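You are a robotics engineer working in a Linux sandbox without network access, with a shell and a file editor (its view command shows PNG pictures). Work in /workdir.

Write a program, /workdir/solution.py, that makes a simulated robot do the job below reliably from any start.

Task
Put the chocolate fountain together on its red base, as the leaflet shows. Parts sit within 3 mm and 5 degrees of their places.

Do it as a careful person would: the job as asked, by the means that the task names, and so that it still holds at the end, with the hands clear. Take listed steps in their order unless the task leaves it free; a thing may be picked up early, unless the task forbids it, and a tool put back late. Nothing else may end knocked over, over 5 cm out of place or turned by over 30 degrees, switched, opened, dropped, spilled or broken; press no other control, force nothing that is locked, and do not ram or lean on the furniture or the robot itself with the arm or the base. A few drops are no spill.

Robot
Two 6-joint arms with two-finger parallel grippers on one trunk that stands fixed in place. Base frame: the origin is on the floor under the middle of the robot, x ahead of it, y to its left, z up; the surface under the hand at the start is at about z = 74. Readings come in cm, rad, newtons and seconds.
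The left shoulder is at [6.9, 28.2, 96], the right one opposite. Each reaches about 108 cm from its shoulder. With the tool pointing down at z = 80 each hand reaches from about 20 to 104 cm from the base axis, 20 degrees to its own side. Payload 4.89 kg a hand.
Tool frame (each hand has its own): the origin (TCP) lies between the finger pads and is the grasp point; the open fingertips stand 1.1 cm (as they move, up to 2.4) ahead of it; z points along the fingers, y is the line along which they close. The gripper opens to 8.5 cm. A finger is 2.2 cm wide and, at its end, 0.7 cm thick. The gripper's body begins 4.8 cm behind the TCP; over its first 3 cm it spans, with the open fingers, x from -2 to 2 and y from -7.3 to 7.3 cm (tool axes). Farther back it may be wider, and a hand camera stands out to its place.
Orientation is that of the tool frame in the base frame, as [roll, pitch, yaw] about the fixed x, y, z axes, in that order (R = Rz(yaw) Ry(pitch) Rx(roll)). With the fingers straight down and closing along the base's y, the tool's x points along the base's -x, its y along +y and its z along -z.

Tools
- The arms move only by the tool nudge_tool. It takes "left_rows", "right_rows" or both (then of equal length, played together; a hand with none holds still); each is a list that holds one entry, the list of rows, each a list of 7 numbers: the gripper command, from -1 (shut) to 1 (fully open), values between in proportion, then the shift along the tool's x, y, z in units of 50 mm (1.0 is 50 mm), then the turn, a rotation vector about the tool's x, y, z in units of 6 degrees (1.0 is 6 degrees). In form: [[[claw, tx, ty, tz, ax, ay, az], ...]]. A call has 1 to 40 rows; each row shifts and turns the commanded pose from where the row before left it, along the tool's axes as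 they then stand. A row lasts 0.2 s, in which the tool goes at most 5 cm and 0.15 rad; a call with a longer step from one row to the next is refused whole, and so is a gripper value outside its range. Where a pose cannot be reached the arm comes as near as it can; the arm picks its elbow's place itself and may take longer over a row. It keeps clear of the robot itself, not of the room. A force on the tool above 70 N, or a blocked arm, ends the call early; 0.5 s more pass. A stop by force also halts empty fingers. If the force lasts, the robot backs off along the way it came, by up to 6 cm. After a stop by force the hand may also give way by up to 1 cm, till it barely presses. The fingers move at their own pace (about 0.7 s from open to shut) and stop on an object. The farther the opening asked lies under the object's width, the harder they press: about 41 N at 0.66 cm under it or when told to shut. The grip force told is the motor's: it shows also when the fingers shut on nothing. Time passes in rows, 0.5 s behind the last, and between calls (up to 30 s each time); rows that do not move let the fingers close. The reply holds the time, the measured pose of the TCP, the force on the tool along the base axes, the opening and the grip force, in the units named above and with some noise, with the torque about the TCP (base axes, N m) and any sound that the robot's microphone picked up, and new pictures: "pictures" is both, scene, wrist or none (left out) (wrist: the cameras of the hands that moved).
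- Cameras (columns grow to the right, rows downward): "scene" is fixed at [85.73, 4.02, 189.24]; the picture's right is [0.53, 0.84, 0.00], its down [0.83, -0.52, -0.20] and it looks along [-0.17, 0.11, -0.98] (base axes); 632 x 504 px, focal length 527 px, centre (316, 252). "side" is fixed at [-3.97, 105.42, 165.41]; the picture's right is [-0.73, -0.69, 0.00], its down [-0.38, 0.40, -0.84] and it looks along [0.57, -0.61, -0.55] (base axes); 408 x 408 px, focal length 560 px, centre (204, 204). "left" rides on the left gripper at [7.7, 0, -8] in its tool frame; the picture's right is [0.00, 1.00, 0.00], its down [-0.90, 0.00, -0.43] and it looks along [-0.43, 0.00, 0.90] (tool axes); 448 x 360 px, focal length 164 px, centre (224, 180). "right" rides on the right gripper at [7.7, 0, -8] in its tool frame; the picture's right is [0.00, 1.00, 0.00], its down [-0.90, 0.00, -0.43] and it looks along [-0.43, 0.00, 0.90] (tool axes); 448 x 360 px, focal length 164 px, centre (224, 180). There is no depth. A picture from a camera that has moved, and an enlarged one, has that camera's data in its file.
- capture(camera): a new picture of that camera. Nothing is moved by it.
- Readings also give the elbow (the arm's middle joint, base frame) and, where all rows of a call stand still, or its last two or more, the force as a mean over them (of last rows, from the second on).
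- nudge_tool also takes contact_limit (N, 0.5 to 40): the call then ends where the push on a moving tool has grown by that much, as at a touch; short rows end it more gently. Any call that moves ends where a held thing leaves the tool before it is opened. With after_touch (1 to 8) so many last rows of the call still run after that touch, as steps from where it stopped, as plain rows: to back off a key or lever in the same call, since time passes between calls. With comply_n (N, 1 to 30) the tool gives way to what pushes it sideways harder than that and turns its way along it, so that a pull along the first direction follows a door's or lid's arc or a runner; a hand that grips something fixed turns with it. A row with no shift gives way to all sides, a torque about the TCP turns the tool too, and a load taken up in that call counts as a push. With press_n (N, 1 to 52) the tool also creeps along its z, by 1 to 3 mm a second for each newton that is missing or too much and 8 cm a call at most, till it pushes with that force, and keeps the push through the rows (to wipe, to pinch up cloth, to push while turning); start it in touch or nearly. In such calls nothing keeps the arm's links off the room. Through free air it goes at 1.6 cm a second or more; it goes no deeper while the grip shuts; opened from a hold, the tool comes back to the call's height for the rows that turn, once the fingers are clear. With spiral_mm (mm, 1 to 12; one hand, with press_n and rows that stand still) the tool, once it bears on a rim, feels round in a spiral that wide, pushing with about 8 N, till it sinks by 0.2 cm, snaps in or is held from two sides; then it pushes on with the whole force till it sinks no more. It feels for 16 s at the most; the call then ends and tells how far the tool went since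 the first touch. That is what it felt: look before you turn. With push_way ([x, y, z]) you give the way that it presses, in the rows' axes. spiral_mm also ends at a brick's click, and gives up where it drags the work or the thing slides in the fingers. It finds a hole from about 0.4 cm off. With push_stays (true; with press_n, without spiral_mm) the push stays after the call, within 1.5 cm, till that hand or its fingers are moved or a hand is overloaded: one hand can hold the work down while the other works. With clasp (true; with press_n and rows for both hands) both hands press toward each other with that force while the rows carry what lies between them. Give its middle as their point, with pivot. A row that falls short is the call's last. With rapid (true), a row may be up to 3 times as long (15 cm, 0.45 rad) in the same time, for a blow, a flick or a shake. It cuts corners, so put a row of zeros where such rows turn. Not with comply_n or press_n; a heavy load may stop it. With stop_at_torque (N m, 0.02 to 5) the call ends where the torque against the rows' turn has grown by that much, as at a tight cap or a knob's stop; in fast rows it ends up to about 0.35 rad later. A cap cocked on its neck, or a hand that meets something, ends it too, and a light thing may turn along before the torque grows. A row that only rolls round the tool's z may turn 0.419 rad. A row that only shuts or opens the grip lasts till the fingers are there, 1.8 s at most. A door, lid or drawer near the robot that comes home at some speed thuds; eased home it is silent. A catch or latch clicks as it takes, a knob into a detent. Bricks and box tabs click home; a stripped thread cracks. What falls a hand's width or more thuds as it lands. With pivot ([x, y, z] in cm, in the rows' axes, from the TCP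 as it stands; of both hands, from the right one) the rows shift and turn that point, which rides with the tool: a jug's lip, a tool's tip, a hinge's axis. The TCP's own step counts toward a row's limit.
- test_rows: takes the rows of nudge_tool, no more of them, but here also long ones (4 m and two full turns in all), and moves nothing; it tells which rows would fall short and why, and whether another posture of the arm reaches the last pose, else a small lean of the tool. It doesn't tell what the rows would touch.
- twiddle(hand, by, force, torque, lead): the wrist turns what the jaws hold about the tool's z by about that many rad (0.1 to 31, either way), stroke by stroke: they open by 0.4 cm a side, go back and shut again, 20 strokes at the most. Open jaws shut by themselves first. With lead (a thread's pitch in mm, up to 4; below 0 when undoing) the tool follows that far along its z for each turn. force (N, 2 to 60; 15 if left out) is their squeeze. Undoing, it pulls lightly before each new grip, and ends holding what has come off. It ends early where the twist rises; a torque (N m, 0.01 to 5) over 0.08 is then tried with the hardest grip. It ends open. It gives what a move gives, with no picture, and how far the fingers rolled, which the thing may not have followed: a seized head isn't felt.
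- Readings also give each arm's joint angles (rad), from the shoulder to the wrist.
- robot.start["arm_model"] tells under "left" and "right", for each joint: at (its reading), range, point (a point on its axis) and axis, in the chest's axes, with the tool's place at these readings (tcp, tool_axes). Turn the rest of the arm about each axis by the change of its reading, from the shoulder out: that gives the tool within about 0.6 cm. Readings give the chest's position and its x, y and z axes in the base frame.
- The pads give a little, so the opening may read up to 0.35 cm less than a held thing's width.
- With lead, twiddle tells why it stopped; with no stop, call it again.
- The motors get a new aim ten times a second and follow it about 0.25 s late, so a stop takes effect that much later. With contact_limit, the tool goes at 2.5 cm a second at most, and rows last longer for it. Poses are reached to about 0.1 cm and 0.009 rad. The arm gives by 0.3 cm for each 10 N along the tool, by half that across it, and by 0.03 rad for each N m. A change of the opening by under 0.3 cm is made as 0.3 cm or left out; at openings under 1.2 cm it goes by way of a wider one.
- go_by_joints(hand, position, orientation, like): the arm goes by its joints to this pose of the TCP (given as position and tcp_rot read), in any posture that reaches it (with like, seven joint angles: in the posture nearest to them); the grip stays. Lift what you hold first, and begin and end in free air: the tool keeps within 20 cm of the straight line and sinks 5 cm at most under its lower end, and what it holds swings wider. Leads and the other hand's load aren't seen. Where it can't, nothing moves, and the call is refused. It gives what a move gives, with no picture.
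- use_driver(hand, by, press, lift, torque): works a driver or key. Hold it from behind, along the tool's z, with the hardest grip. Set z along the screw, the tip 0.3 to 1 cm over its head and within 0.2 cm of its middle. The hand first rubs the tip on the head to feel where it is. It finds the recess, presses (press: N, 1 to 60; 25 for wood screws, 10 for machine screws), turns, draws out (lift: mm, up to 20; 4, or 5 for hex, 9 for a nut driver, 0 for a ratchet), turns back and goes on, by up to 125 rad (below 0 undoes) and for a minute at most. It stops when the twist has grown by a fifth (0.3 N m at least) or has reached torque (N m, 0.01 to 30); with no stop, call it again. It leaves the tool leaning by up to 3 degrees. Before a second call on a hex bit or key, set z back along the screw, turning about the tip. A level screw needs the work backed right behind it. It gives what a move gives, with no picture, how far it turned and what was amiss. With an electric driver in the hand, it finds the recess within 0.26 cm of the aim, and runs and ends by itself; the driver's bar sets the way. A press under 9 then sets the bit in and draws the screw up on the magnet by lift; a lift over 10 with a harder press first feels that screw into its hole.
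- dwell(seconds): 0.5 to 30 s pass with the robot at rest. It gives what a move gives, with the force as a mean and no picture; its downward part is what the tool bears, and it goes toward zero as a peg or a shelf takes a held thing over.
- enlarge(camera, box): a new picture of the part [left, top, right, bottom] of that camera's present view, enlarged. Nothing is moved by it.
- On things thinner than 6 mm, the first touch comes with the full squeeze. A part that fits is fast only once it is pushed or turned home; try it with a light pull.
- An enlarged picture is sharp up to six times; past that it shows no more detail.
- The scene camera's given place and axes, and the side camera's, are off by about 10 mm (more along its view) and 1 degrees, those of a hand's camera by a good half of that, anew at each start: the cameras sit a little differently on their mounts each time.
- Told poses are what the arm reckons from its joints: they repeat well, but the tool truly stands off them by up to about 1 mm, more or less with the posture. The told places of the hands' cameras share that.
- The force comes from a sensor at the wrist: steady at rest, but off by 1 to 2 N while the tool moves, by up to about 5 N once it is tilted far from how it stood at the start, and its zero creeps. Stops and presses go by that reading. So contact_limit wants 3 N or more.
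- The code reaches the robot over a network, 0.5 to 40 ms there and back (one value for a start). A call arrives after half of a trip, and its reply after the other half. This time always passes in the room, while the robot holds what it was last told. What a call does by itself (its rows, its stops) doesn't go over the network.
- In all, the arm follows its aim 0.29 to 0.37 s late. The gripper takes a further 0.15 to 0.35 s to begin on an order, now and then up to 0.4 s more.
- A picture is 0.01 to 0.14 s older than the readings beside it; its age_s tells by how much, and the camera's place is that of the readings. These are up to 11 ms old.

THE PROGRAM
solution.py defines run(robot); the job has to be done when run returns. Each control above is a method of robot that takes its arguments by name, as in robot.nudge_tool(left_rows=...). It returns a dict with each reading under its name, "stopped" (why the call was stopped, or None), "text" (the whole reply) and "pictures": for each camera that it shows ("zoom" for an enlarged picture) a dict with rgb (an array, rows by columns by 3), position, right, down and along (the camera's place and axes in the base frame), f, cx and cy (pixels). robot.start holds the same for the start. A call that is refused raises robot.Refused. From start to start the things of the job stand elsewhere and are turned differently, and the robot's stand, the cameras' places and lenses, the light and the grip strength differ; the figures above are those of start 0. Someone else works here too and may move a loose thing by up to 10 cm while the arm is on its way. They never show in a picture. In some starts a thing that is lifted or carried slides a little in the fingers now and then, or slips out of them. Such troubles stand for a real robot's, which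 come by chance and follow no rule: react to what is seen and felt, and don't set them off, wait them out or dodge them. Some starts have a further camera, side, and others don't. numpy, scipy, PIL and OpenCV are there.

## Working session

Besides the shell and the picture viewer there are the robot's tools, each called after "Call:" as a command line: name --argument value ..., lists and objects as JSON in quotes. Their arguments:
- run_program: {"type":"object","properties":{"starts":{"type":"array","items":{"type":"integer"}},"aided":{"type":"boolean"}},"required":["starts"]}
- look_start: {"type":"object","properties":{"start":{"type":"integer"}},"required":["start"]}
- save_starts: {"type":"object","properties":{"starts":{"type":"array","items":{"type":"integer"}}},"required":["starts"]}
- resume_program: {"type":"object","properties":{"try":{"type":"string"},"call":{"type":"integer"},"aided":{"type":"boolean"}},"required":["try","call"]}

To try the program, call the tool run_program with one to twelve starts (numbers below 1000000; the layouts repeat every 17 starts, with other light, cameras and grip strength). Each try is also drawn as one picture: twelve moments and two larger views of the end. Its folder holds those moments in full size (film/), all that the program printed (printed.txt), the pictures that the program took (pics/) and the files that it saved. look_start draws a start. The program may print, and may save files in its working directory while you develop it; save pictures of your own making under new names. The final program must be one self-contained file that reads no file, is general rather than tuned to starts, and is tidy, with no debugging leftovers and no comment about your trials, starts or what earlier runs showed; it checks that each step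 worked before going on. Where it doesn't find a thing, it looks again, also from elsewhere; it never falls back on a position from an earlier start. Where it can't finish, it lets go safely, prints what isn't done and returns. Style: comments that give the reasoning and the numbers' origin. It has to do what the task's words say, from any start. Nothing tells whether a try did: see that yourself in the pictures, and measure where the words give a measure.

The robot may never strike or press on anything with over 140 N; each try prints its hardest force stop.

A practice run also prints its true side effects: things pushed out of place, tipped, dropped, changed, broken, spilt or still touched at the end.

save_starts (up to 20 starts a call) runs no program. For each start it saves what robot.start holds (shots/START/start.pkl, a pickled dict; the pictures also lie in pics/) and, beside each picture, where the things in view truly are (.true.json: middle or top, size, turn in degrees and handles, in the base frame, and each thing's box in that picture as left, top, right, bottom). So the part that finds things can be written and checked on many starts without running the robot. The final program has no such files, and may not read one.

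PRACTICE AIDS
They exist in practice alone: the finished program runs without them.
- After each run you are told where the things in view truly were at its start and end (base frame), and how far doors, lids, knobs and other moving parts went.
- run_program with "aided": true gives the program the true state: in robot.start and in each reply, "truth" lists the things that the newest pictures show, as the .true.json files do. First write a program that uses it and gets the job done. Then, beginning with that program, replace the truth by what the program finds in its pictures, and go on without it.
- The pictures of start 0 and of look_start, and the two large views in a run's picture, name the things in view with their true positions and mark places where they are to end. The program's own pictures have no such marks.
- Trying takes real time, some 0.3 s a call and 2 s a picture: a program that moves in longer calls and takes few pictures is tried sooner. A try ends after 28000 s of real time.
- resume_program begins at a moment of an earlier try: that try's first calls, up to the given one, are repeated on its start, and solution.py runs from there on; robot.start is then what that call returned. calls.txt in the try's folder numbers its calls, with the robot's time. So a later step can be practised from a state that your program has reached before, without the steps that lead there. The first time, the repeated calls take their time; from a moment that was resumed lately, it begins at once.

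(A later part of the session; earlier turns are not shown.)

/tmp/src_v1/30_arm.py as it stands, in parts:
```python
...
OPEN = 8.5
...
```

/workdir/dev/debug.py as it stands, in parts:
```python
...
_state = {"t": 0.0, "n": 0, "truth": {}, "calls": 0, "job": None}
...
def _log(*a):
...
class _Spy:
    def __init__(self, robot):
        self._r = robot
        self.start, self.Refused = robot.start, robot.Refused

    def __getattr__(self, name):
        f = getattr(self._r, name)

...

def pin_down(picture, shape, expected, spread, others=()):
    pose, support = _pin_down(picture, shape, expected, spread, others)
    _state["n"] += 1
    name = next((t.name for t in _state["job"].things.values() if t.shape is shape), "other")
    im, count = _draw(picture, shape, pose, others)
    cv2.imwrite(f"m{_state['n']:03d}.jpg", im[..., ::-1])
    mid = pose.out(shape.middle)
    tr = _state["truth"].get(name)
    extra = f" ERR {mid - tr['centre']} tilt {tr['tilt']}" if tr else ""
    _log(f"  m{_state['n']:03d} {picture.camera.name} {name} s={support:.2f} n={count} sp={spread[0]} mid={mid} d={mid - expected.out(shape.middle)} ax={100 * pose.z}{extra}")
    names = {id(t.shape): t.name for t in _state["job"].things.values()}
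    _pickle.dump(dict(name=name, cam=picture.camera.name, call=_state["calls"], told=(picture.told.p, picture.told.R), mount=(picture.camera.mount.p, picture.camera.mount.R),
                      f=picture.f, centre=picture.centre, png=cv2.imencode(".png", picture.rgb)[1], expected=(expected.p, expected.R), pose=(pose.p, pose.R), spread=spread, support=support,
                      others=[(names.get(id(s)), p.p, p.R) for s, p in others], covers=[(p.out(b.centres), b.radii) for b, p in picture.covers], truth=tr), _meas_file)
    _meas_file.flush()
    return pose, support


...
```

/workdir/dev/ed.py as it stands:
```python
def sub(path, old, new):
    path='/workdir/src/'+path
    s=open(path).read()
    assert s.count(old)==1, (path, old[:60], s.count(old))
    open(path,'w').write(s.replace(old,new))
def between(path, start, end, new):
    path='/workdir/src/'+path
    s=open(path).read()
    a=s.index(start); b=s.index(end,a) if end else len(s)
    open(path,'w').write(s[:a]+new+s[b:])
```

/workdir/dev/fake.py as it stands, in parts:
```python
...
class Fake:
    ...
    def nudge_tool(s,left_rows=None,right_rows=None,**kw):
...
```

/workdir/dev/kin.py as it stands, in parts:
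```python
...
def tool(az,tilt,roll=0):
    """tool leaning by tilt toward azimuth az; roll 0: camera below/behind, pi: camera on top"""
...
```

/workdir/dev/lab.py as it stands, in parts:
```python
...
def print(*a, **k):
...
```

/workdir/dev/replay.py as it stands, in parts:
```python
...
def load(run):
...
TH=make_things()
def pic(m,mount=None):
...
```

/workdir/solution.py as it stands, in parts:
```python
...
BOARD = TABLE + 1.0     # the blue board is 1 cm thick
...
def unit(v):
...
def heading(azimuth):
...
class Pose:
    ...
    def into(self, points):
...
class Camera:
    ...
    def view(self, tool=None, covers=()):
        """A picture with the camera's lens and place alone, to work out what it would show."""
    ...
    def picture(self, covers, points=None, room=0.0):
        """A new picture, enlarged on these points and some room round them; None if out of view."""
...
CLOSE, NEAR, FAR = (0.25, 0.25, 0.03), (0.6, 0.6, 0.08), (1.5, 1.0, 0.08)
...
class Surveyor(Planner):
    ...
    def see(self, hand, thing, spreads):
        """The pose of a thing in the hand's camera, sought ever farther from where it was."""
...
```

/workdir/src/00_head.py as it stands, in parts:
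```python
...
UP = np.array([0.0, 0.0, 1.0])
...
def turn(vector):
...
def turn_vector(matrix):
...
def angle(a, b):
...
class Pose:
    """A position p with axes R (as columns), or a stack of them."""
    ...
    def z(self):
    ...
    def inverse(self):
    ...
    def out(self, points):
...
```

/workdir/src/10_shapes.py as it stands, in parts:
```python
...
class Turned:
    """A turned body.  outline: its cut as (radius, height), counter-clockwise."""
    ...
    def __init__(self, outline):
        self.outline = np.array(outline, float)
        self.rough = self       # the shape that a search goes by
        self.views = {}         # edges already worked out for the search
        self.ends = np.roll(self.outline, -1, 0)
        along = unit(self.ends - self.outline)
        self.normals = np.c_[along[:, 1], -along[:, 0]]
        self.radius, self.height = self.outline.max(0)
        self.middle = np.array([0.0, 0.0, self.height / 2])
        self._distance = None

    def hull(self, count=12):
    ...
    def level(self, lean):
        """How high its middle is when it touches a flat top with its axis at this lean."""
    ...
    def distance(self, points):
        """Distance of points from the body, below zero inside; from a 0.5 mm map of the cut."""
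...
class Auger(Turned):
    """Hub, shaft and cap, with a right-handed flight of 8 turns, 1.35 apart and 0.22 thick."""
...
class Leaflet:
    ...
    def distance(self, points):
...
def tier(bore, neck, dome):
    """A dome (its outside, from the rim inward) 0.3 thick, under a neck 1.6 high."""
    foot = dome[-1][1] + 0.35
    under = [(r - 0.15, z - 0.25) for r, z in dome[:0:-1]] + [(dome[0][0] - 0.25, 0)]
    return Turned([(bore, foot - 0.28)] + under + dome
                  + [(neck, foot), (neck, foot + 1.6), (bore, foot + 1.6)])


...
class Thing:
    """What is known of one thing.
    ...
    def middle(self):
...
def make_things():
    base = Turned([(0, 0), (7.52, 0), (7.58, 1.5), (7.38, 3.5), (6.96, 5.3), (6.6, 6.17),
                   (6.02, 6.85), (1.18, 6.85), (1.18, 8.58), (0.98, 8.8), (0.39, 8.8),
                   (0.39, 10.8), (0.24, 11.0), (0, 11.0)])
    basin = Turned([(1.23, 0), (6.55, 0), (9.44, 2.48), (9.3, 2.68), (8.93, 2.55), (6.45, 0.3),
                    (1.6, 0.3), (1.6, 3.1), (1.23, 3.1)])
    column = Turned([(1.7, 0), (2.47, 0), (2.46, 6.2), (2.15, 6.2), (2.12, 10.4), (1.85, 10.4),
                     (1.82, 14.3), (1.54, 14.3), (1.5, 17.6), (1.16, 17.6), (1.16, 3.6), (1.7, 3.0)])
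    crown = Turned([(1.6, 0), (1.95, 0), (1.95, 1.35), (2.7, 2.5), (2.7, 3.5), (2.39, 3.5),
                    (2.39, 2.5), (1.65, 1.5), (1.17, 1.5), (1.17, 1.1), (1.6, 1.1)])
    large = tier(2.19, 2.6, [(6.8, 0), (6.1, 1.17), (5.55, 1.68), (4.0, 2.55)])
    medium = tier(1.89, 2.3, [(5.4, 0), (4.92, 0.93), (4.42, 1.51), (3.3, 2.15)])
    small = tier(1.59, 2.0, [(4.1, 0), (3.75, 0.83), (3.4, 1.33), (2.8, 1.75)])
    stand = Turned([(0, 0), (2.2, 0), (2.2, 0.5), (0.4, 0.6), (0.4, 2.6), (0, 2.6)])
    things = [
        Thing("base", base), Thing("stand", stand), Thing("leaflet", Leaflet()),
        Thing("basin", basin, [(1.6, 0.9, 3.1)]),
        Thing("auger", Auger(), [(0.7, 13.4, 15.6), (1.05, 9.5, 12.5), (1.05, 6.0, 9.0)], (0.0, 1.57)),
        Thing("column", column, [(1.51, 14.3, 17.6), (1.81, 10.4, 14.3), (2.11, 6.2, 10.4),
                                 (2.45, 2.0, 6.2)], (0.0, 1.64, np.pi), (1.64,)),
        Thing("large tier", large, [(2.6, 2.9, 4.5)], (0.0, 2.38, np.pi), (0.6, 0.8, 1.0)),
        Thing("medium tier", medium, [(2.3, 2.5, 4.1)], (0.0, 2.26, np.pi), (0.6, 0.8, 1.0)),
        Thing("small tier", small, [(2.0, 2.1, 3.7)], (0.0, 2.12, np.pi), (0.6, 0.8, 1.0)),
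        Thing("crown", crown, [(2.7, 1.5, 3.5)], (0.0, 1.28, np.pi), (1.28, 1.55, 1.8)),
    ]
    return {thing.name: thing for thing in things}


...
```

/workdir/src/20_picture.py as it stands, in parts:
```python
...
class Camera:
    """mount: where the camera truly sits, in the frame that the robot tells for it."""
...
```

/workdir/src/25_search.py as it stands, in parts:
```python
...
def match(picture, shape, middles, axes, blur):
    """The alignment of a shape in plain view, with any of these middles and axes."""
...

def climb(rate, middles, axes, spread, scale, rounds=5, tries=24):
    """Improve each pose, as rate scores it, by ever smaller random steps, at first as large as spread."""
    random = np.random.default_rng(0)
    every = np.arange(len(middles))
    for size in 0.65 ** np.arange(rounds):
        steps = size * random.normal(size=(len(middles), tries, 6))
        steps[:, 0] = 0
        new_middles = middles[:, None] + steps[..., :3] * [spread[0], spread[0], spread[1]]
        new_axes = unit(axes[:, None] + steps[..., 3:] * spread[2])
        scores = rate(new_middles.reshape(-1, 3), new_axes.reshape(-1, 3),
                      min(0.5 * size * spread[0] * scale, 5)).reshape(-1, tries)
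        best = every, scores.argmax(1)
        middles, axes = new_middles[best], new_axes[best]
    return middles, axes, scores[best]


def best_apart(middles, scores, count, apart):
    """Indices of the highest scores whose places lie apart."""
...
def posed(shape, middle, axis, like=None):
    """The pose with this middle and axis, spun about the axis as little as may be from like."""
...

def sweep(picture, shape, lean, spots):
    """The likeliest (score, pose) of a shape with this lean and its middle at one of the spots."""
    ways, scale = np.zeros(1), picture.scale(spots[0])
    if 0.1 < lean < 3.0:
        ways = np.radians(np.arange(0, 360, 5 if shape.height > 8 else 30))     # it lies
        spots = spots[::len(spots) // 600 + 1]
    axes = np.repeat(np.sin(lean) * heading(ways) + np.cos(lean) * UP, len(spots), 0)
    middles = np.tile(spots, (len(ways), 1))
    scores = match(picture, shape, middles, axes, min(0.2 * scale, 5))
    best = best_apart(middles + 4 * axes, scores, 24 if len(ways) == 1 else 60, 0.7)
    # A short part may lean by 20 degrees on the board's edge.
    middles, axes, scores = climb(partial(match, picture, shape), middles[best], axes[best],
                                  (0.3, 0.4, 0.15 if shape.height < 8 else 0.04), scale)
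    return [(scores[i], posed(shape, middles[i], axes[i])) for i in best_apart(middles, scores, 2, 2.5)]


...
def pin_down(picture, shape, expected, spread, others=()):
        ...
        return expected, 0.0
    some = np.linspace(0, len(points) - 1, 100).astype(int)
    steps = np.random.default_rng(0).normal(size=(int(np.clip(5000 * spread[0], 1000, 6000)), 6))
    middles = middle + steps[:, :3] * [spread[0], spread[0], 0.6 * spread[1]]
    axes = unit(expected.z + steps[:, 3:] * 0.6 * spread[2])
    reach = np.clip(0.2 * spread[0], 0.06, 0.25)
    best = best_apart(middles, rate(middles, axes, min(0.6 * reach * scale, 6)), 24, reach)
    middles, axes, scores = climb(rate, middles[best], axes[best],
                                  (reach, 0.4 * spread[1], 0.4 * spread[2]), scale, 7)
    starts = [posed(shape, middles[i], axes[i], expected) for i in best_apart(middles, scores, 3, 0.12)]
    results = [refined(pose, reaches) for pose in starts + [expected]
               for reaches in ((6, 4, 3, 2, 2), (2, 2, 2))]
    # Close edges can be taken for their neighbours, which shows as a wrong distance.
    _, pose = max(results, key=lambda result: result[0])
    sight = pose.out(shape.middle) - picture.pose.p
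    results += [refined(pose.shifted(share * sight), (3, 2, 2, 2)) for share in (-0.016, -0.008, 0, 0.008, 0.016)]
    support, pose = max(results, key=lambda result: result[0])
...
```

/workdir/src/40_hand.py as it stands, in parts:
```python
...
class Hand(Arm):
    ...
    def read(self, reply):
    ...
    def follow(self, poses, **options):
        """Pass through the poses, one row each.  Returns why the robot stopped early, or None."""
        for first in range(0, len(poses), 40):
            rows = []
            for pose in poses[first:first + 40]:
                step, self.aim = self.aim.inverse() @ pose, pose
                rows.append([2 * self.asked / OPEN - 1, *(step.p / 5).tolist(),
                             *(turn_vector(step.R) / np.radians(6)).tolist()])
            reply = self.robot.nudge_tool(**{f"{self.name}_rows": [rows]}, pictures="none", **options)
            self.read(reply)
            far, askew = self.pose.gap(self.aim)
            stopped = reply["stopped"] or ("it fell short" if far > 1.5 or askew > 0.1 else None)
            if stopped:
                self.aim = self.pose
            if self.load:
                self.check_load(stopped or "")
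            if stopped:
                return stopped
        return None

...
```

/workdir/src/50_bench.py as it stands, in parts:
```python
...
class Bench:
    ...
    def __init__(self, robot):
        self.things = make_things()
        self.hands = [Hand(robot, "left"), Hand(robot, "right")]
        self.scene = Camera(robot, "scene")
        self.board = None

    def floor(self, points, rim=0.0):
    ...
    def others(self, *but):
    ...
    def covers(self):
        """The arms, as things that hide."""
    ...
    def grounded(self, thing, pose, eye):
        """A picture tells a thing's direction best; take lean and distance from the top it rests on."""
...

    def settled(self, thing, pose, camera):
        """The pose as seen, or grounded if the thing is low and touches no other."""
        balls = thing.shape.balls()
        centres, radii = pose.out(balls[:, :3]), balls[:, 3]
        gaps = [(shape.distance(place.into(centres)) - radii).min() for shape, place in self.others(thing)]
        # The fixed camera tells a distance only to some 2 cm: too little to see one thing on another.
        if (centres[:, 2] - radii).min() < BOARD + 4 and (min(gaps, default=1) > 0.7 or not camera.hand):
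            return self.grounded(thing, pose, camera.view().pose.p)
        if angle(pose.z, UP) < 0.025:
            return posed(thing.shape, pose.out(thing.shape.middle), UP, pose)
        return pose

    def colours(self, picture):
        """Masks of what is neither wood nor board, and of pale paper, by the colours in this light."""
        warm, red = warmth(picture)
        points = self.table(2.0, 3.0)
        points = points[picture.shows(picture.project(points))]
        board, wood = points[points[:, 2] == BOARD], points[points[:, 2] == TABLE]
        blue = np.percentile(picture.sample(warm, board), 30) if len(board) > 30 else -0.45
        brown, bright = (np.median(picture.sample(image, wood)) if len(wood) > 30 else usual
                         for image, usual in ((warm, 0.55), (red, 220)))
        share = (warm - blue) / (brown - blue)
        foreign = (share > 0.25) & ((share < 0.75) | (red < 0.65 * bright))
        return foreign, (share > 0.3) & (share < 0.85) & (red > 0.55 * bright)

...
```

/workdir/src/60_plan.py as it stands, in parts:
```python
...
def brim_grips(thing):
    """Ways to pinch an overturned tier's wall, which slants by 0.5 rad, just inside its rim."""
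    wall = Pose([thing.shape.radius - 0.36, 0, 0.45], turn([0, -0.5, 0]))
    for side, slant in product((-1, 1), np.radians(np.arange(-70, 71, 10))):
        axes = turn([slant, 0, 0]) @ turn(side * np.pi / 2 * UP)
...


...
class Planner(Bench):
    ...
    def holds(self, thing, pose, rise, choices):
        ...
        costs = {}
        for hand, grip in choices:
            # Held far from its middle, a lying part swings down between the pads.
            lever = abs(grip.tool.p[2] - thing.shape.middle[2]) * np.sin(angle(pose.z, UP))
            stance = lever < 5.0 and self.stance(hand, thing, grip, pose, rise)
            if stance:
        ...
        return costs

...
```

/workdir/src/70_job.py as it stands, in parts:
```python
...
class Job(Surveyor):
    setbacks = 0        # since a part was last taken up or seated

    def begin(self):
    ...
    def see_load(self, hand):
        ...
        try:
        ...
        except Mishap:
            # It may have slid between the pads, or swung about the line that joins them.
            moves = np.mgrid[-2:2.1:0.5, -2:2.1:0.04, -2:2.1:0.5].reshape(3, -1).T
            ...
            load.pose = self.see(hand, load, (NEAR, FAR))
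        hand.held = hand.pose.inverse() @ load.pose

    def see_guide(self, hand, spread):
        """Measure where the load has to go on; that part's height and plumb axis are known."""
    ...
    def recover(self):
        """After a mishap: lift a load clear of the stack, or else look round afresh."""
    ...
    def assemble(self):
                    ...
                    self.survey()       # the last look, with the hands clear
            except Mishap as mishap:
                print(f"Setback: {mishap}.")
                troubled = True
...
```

View /workdir/pics/a.png

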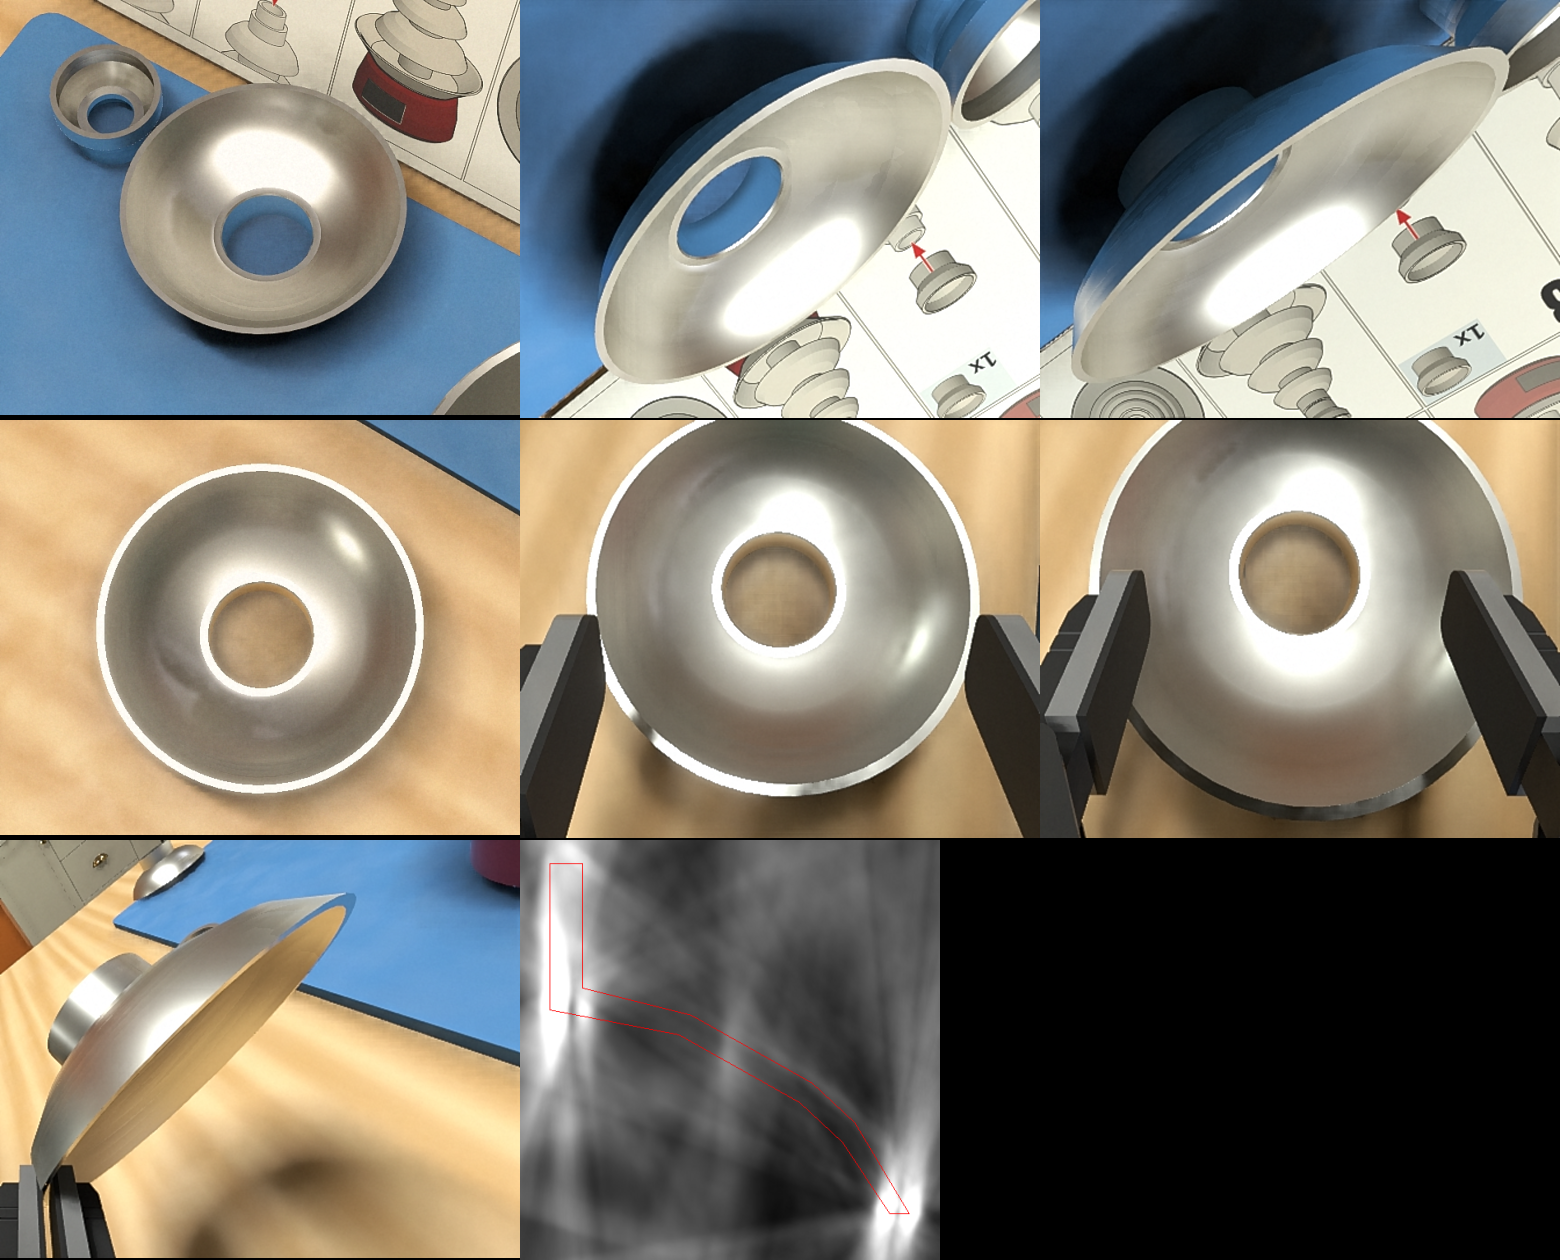

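```bash
cd /workdir/dev && python3 - <<'E'
from ed import *
sub('10_shapes.py','''    under = [(r - 0.15, z - 0.25) for r, z in dome[:0:-1]] + [(dome[0][0] - 0.25, 0)]
    return Turned([(bore, foot - 0.28)] + under + dome
                  + [(neck, foot), (neck, foot + 1.6), (bore, foot + 1.6)])''','''    under = [(r - 0.15, z - 0.25) for r, z in dome[:0:-1]] + [(dome[0][0] - 0.3, 0)]
    return Turned([(bore, foot - 0.28), (neck, foot - 0.28)] + under + dome
                  + [(neck, foot), (neck, foot + 1.6), (bore, foot + 1.6)])''')
sub('10_shapes.py','''        Thing("auger", Auger(), [(0.7, 13.4, 15.6), (1.05, 9.5, 12.5), (1.05, 6.0, 9.0)], (0.0, 1.57)),''','''        Thing("auger", Auger(), [(0.7, 13.4, 15.6), (1.05, 9.5, 12.5), (1.05, 6.0, 9.0),
                                 (1.05, 3.0, 6.0), (0.92, 0.0, 2.2)], (0.0, 1.57)),''')
sub('60_plan.py','''    """Ways to pinch an overturned tier's wall, which slants by 0.5 rad, just inside its rim."""
    wall = Pose([thing.shape.radius - 0.36, 0, 0.45], turn([0, -0.5, 0]))''','''    """Ways to pinch an overturned tier's wall just inside its rim."""
    slope = 0.35 + 0.055 * thing.shape.radius       # the wider the tier, the flatter its wall
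    wall = Pose([thing.shape.radius - 0.15, 0, 0], turn([0, -slope, 0])) @ Pose(0.5 * UP)''')
sub('60_plan.py','''            # Held far from its middle, a lying part swings down between the pads.
            lever = abs(grip.tool.p[2] - thing.shape.middle[2]) * np.sin(angle(pose.z, UP))
            stance = lever < 5.0 and self.stance(hand, thing, grip, pose, rise)''','''            # Held far from its middle, a lying part swings down between the pads; not so the light auger.
            lever = abs(grip.tool.p[2] - thing.shape.middle[2]) * np.sin(angle(pose.z, UP))
            stance = (lever < 5.0 or thing.name == "auger") and self.stance(hand, thing, grip, pose, rise)''')
sub('40_hand.py','''            rows = []
            for pose in poses[first:first + 40]:
                step, self.aim = self.aim.inverse() @ pose, pose
                rows.append([2 * self.asked / OPEN - 1, *(step.p / 5).tolist(),
                             *(turn_vector(step.R) / np.radians(6)).tolist()])
            reply = self.robot.nudge_tool(**{f"{self.name}_rows": [rows]}, pictures="none", **options)
            self.read(reply)
''','''            aims = [self.aim, *poses[first:first + 40]]
            steps = [before.inverse() @ after for before, after in zip(aims, aims[1:])]
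            rows = [[2 * self.asked / OPEN - 1, *(step.p / 5).tolist(),
                     *(turn_vector(step.R) / np.radians(6)).tolist()] for step in steps]
            reply = self.robot.nudge_tool(**{f"{self.name}_rows": [rows]}, pictures="none", **options)
            self.aim = aims[-1]
            self.read(reply)
''')
sub('50_bench.py','''        self.scene = Camera(robot, "scene")
        self.board = None
''','''        self.scene = Camera(robot, "scene")
        self.board = None
''')
E
grep -n "F \[" /workdir/runs/010_start3[58]/log.txt | grep -v contact | awk '{print}' | sed -n 1,5p | cut -c1-200; cat > t_u2.py <<'E'
from replay import *
M=load('011_start55');ims=[]
for k in (114,121,122,139,140,141,145,146,131,154,155):
    m=M[k-1];p=pic(m);sh=TH['large tier'].shape
    pose,s=pin_down(p,sh,Pose(*m['expected']),m['spread'],others(m));print(k,round(m['support'],2),round(s,2),(pose.out(sh.middle)-m['truth']['centre']).round(2),pose.z.round(2))
E
python3 t_u2.py
```

```text
/workdir/runs/010_start35/log.txt:2:[   3.5 c1]    left 14 rows  at [ 29.97  62.   112.02] off [-0.3  0.   0.2]mm rot [ 2.75  2.31 -1.41] F [ 0.9 -0.7 -0.4] open 8.52  
/workdir/runs/010_start35/log.txt:3:[   7.7 c2]    right 17 rows  at [ 29.92 -61.96 112.06] off [-0.8  0.4  0.6]mm rot [-0.71 -3.32  0.41] F [ 0.7 -0.2 -0.1] open 8.52  
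/workdir/runs/010_start35/log.txt:12:[  20.4 c17]    left 23 rows  at [ 56.56   8.37 100.01] off [-0.36 -0.03  0.1 ]mm rot [-0.59 -1.56  4.32] F [-1.1 -1.8 -0.5] open 8.52  
/workdir/runs/010_start35/log.txt:16:[  26.1 c21]    left 16 rows  at [57.52 23.03 99.98] off [ 0.13 -0.   -0.2 ]mm rot [-0.21  0.9   2.5 ] F [-0.2  0.5 -1.2] open 8.52  
/workdir/runs/010_start35/log.txt:20:[  30.9 c25]    left 11 rows  at [ 66.86   9.62 100.12] off [-0.19 -0.02 -0.49]mm rot [-1.27  0.73  0.63] F [-0.1 -0.6 -0.5] open 8.52  
114 0.81 0.89 [-0.11 -0.06  0.06] [-0.  0. -1.]
121 0.71 0.85 [-0.04 -0.1  -0.02] [-0. -0. -1.]
122 0.82 0.83 [-0.03 -0.1  -0.03] [-0. -0. -1.]
139 0.53 0.87 [ 0.02 -0.11 -0.14] [ 0.02  0.01 -1.  ]
140 0.56 0.87 [-0.07 -0.18  0.17] [-0.01 -0.01 -1.  ]
141 0.68 0.68 [ 0.1  -0.06 -0.52] [-0.17 -0.13  0.98]
145 0.67 0.67 [ 0.04 -0.23 -2.11] [ 0. -0.  1.]
146 0.37 0.37 [ 0.02 -1.31 -0.15] [-0.02 -0.    1.  ]
131 0.83 0.85 [ 0.07 -0.14 -0.04] [-0.17  0.79  0.6 ]
154 0.55 0.88 [ 0.02 -0.13 -0.12] [ 0.02  0.   -1.  ]
155 0.71 0.71 [ 0.11 -0.05 -0.59] [-0.17 -0.13  0.98]
```

```bash
cd /workdir/dev && python3 - <<'E'
from ed import *
between('25_search.py','def sweep(','def pin_down(','''def shortlist(picture, shape, middles, axes, spread, climbers):
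    """The likeliest few (score, pose) near any of these middles and axes, which lie about spread apart."""
    scale = picture.scale(middles[0])
    scores = match(picture, shape, middles, axes, min(0.65 * spread[0] * scale, 5))
    best = best_apart(middles + 4 * axes, scores, climbers, 2.4 * spread[0])
    middles, axes, scores = climb(partial(match, picture, shape), middles[best], axes[best], spread, scale)
    return [(scores[i], posed(shape, middles[i], axes[i]))
            for i in best_apart(middles + 2 * axes, scores, 6, 2.0)]


def sweep(picture, shape, lean, spots):
    """The two likeliest (score, pose) of a shape with this lean and its middle at one of the spots."""
    ways = np.zeros(1)
    if 0.1 < lean < 3.0:
        ways = np.radians(np.arange(0, 360, 5 if shape.height > 8 else 30))     # it lies
        spots = spots[::len(spots) // 600 + 1]
    axes = np.repeat(np.sin(lean) * heading(ways) + np.cos(lean) * UP, len(spots), 0)
    # A short part may lean by 20 degrees on the board's edge.
    return shortlist(picture, shape, np.tile(spots, (len(ways), 1)), axes,
                     (0.3, 0.4, 0.15 if shape.height < 8 else 0.04), 24 if len(ways) == 1 else 60)[:2]


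def scatter(picture, shape, spots):
    """The likeliest (score, pose) of a shape that leans any way, up to 3 cm over one of the spots."""
    random = np.random.default_rng(0)
    count = len(spots) * (400 if shape.height > 8 else 200)
    axes = unit(random.normal(size=(count, 3)))
    middles = spots[random.integers(len(spots), size=count)] + random.uniform(-0.25, 0.25, (count, 3))
    middles[:, 2] += shape.level(np.arccos(axes[:, 2])) + random.uniform(-0.5, 3.0, count)
    return shortlist(picture, shape, middles, axes, (0.4, 0.8, 0.6 / shape.reach), 200)


''')
sub('25_search.py','def climb(rate, middles, axes, spread, scale, rounds=5, tries=24):','def climb(rate, middles, axes, spread, scale, rounds=7, tries=24):')
sub('25_search.py','(reach, 0.4 * spread[1], 0.4 * spread[2]), scale, 7)','(reach, 0.4 * spread[1], 0.4 * spread[2]), scale)')
sub('10_shapes.py','''        self.middle = np.array([0.0, 0.0, self.height / 2])
''','''        self.middle = np.array([0.0, 0.0, self.height / 2])
        self.reach = np.hypot(self.radius, self.height / 2)
''')
between('50_bench.py','    def settled(','    def colours(','''    def settled(self, thing, pose, camera):
        """The pose as seen, or grounded if the thing is low and leans on no other."""
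        balls, lean = thing.shape.balls(), angle(pose.z, UP)
        centres, radii = pose.out(balls[:, :3]), balls[:, 3]
        gap = min(((shape.distance(place.into(centres)) - radii).min()
                   for shape, place in self.others(thing)), default=np.inf)
        # The fixed camera tells a distance only to some 2 cm, so there an odd lean has to give it away.
        odd = np.abs(np.subtract(thing.rests, lean)).min() > 0.15
        propped = gap < 0.7 if camera.hand else gap < 2.5 and odd and thing.fell
        if (centres[:, 2] - radii).min() < BOARD + 4 and not propped:
            return self.grounded(thing, pose, camera.view().pose.p)
        return posed(thing.shape, pose.out(thing.shape.middle), UP, pose) if lean < 0.025 else pose

''')
between('70_job.py','            # It may have slid between the pads, or swung','        hand.held = hand.pose.inverse() @ load.pose\n\n    def see_guide','''            # It may have slid between the pads, swung about the line that joins them, or nestled to them.
            moves = np.random.default_rng(0).uniform(-1, 1, (80000, 6)) * [2.0, 0.3, 2.0, 0.3, 2.0, 0.0]
            poses = hand.pose @ Pose(moves[:, :3], turn(moves[:, 3:])) @ hand.held
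            load.pose = shortlist(hand.camera.picture(self.covers()), load.shape,
                                  (poses @ Pose(load.shape.middle)).p, poses.z,
                                  (0.3, 0.3, 0.5 / load.shape.reach), 100)[0][1]
            load.pose = self.see(hand, load, (NEAR, FAR))
''')
sub('70_job.py','''            except Mishap as mishap:
                print(f"Setback: {mishap}.")''','''            except self.troubles as mishap:
                print(f"Setback: {mishap}.")''')
sub('70_job.py','''    setbacks = 0        # since a part was last taken up or seated
''','''    def __init__(self, robot):
        super().__init__(robot)
        self.setbacks = 0       # since a part was last taken up or seated
        # A picture that makes no sense can also upset the arithmetic.
        self.troubles = Mishap, robot.Refused, ValueError
''')
sub('70_job.py','''    except Mishap as mishap:
        print(f"The hands may''','''    except job.troubles as mishap:
        print(f"The hands may''')
E
cat >> debug.py <<'E'


_state_file = open("states.pkl", "wb")


def _pp(p):
    return None if p is None else (p.p.copy(), p.R.copy())


def _dump_state(job, at):
    _pickle.dump(dict(call=_state["calls"], t=_state["t"], at=at, board=_pp(job.board), setbacks=job.setbacks, looks=job.looks,
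                      things={n: (_pp(t.pose), t.seated, t.fell) for n, t in job.things.items()},
                      mounts={c.name: _pp(c.mount) for c in [job.scene] + [h.camera for h in job.hands]},
                      hands=[dict(pose=_pp(h.pose), aim=_pp(h.aim), held=_pp(h.held), load=h.load and h.load.name,
                                  plain={k: getattr(h, k) for k in ("q", "opening", "force", "asked", "gape", "thinnest")}) for h in job.hands]), _state_file)
    _state_file.flush()


def _dumping(name):
    f = getattr(Job, name)

    def dumped(self, *a, **k):
        _dump_state(self, name)
        try:
            return f(self, *a, **k)
        except Mishap:
            raise
        except Exception:
            _log("CRASH", _tb.format_exc())
            print("CRASH")
            raise
    setattr(Job, name, dumped)


_dumping("work_on")
_dumping("recover")
_init = Job.__init__


def _init_saving(self, robot):
    start = {k: v for k, v in robot.start.items() if k not in ("pictures", "truth")}
    start["pictures"] = {n: {k: (np.shape(v) if k == "rgb" else v) for k, v in p.items()} for n, p in robot.start["pictures"].items()}
    _pickle.dump(start, open("start.pkl", "wb"))
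    _init(self, robot)


Job.__init__ = _init_saving
E
cat > resume.py <<'E'
# python3 dev/resume.py RUN CALL [extra dev files] : builds a solution.py that goes on from the state saved at that call
import sys,pickle,base64,zlib,subprocess
run,call=sys.argv[1],int(sys.argv[2]);f=open(f'/workdir/runs/{run}/states.pkl','rb');S=[]
while True:
    try:S.append(pickle.load(f))
    except EOFError:break
print([(s['call'],s['at'][0]) for s in S])
s=[s for s in S if s['call']==call][0];start=pickle.load(open(f'/workdir/runs/{run}/start.pkl','rb'))
blob=base64.b64encode(zlib.compress(pickle.dumps((s,start)))).decode()
open('/workdir/dev/_resume.py','w').write(f'''
import base64, zlib
_saved, _start = _pickle.loads(zlib.decompress(base64.b64decode("{blob}")))
for _p in _start["pictures"].values():
    _p["rgb"] = np.zeros(_p["rgb"], np.uint8)
_init0 = Job.__init__


def _resumed(self, robot):
    robot.start = _start
    _init0(self, robot)
    P = lambda p: p and Pose(*p)
    s = _saved
    _state.update(job=self, calls=s["call"], t=s["t"])
    self.board, self.setbacks, self.looks = P(s["board"]), s["setbacks"], s["looks"]
    for n, t in self.things.items():
        t.pose, t.seated, t.fell = P(s["things"][n][0]), *s["things"][n][1:]
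    for c in [self.scene] + [h.camera for h in self.hands]:
        c.mount = P(s["mounts"][c.name])
    for h, d in zip(self.hands, s["hands"]):
        h.pose, h.aim, h.held, h.load = P(d["pose"]), P(d["aim"]), P(d["held"]), self.things.get(d["load"])
        h.__dict__.update(d["plain"])
    if s["at"] == "recover":
        self.recover()


Job.__init__ = _resumed
''')
subprocess.run(['/workdir/build.sh','dev/debug.py',*sys.argv[3:],'dev/_resume.py'])
E
cd /workdir && ./build.sh dev/debug.py && cd dev && (python3 t_survey.py 0 1 2 3 4 5 6 7 8 > s1.txt & python3 t_survey.py 9 10 11 12 13 14 15 16 > s2.txt; wait; cat s1.txt s2.txt); nproc
```

```text
2033 solution.py
0 leaf [26. 30.] -0.01 |bas 84 |bas 71 |lar 86 |med 79 |sma 98 |col 94 |cro 89 |aug 80 10 16
1 leaf [28. 25.] 0.04 |bas 86 |bas 87 |lar 99 |med 98 |sma 98 |col 96 |cro 79 |aug 73 10 17
2 leaf [3. 1.] -0.02 |bas 90 |bas 86 |lar 100 |med 93 |sma 98 |col 69 |cro 94 |aug 83 11 18
3 leaf [28. 30.] 0.04 |bas 82 |bas 63 |lar 99 |med 97 |sma 97 |col 69 |cro 88 |aug 80 7 14
4 leaf [ 2. -1.] -0.04 |bas 85 |bas 94 |lar 97 |med 96 |sma 96 |col 91 |cro 89 |aug 74 10 16
5 leaf [-0. -1.] 0.02 |bas 88 |bas 74 |lar 88 |med 92 |sma 96 |col 74 |cro 86 |aug 72 9 15
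6 leaf [0. 0.] -0.03 |bas 88 |bas 87 |lar 99 |med 100 |sma 94 |col 92 |cro 93 |aug 88 12 18
7 leaf [29. 34.] -0.05 |bas 85 |bas 79 |lar 81 |med 89 |sma 98 |col 88 |cro 89 |aug 72 9 16
8 leaf [28. 25.] 0.00 |bas 92 |bas 75 |lar 97 |med 98 |sma 84 |col 91 |cro 86 |aug 78 11 18
9 leaf [29. 24.] -0.02 |bas 89 |bas 86 |lar 99 |med 99 |sma 94 |col 87 |cro 94 |aug 81 10 15
10 leaf [-1. -2.] 0.01 |bas 87 |bas 82 |lar 97 |med 95 |sma 93 |col 82 |cro 89 |aug 75 9 16
11 leaf [-0.  3.] -0.01 |bas 85 |bas 84 |lar 97 |med 98 |sma 99 |col 80 |cro 93 |aug 83 10 16
12 leaf [25. 28.] -0.02 |bas 83 |bas 84 |lar 98 |med 97 |sma 93 |col 92 |cro 89 |aug 81 10 16
13 leaf [-1. -3.] 0.00 |bas 86 |bas 88 |lar 98 |med 96 |sma 90 |col 90 |cro 96 |aug 78 12 19
14 leaf [ 2. -2.] -0.00 |bas 82 |bas 83 |lar 93 |med 94 |sma 85 |col x28 x42 x23 x19 66 |cro 88 |aug 70 10 20
15 leaf [-2.  0.] 0.03 |bas 85 |bas 71 |lar 99 |med 97 |sma 96 |col 90 |cro 87 |aug 85 9 14
16 leaf [29. 28.] 0.03 |bas 89 |bas 85 |lar 96 |med 96 |sma 81 |col 86 |cro 88 |aug 77 11 18
2
```

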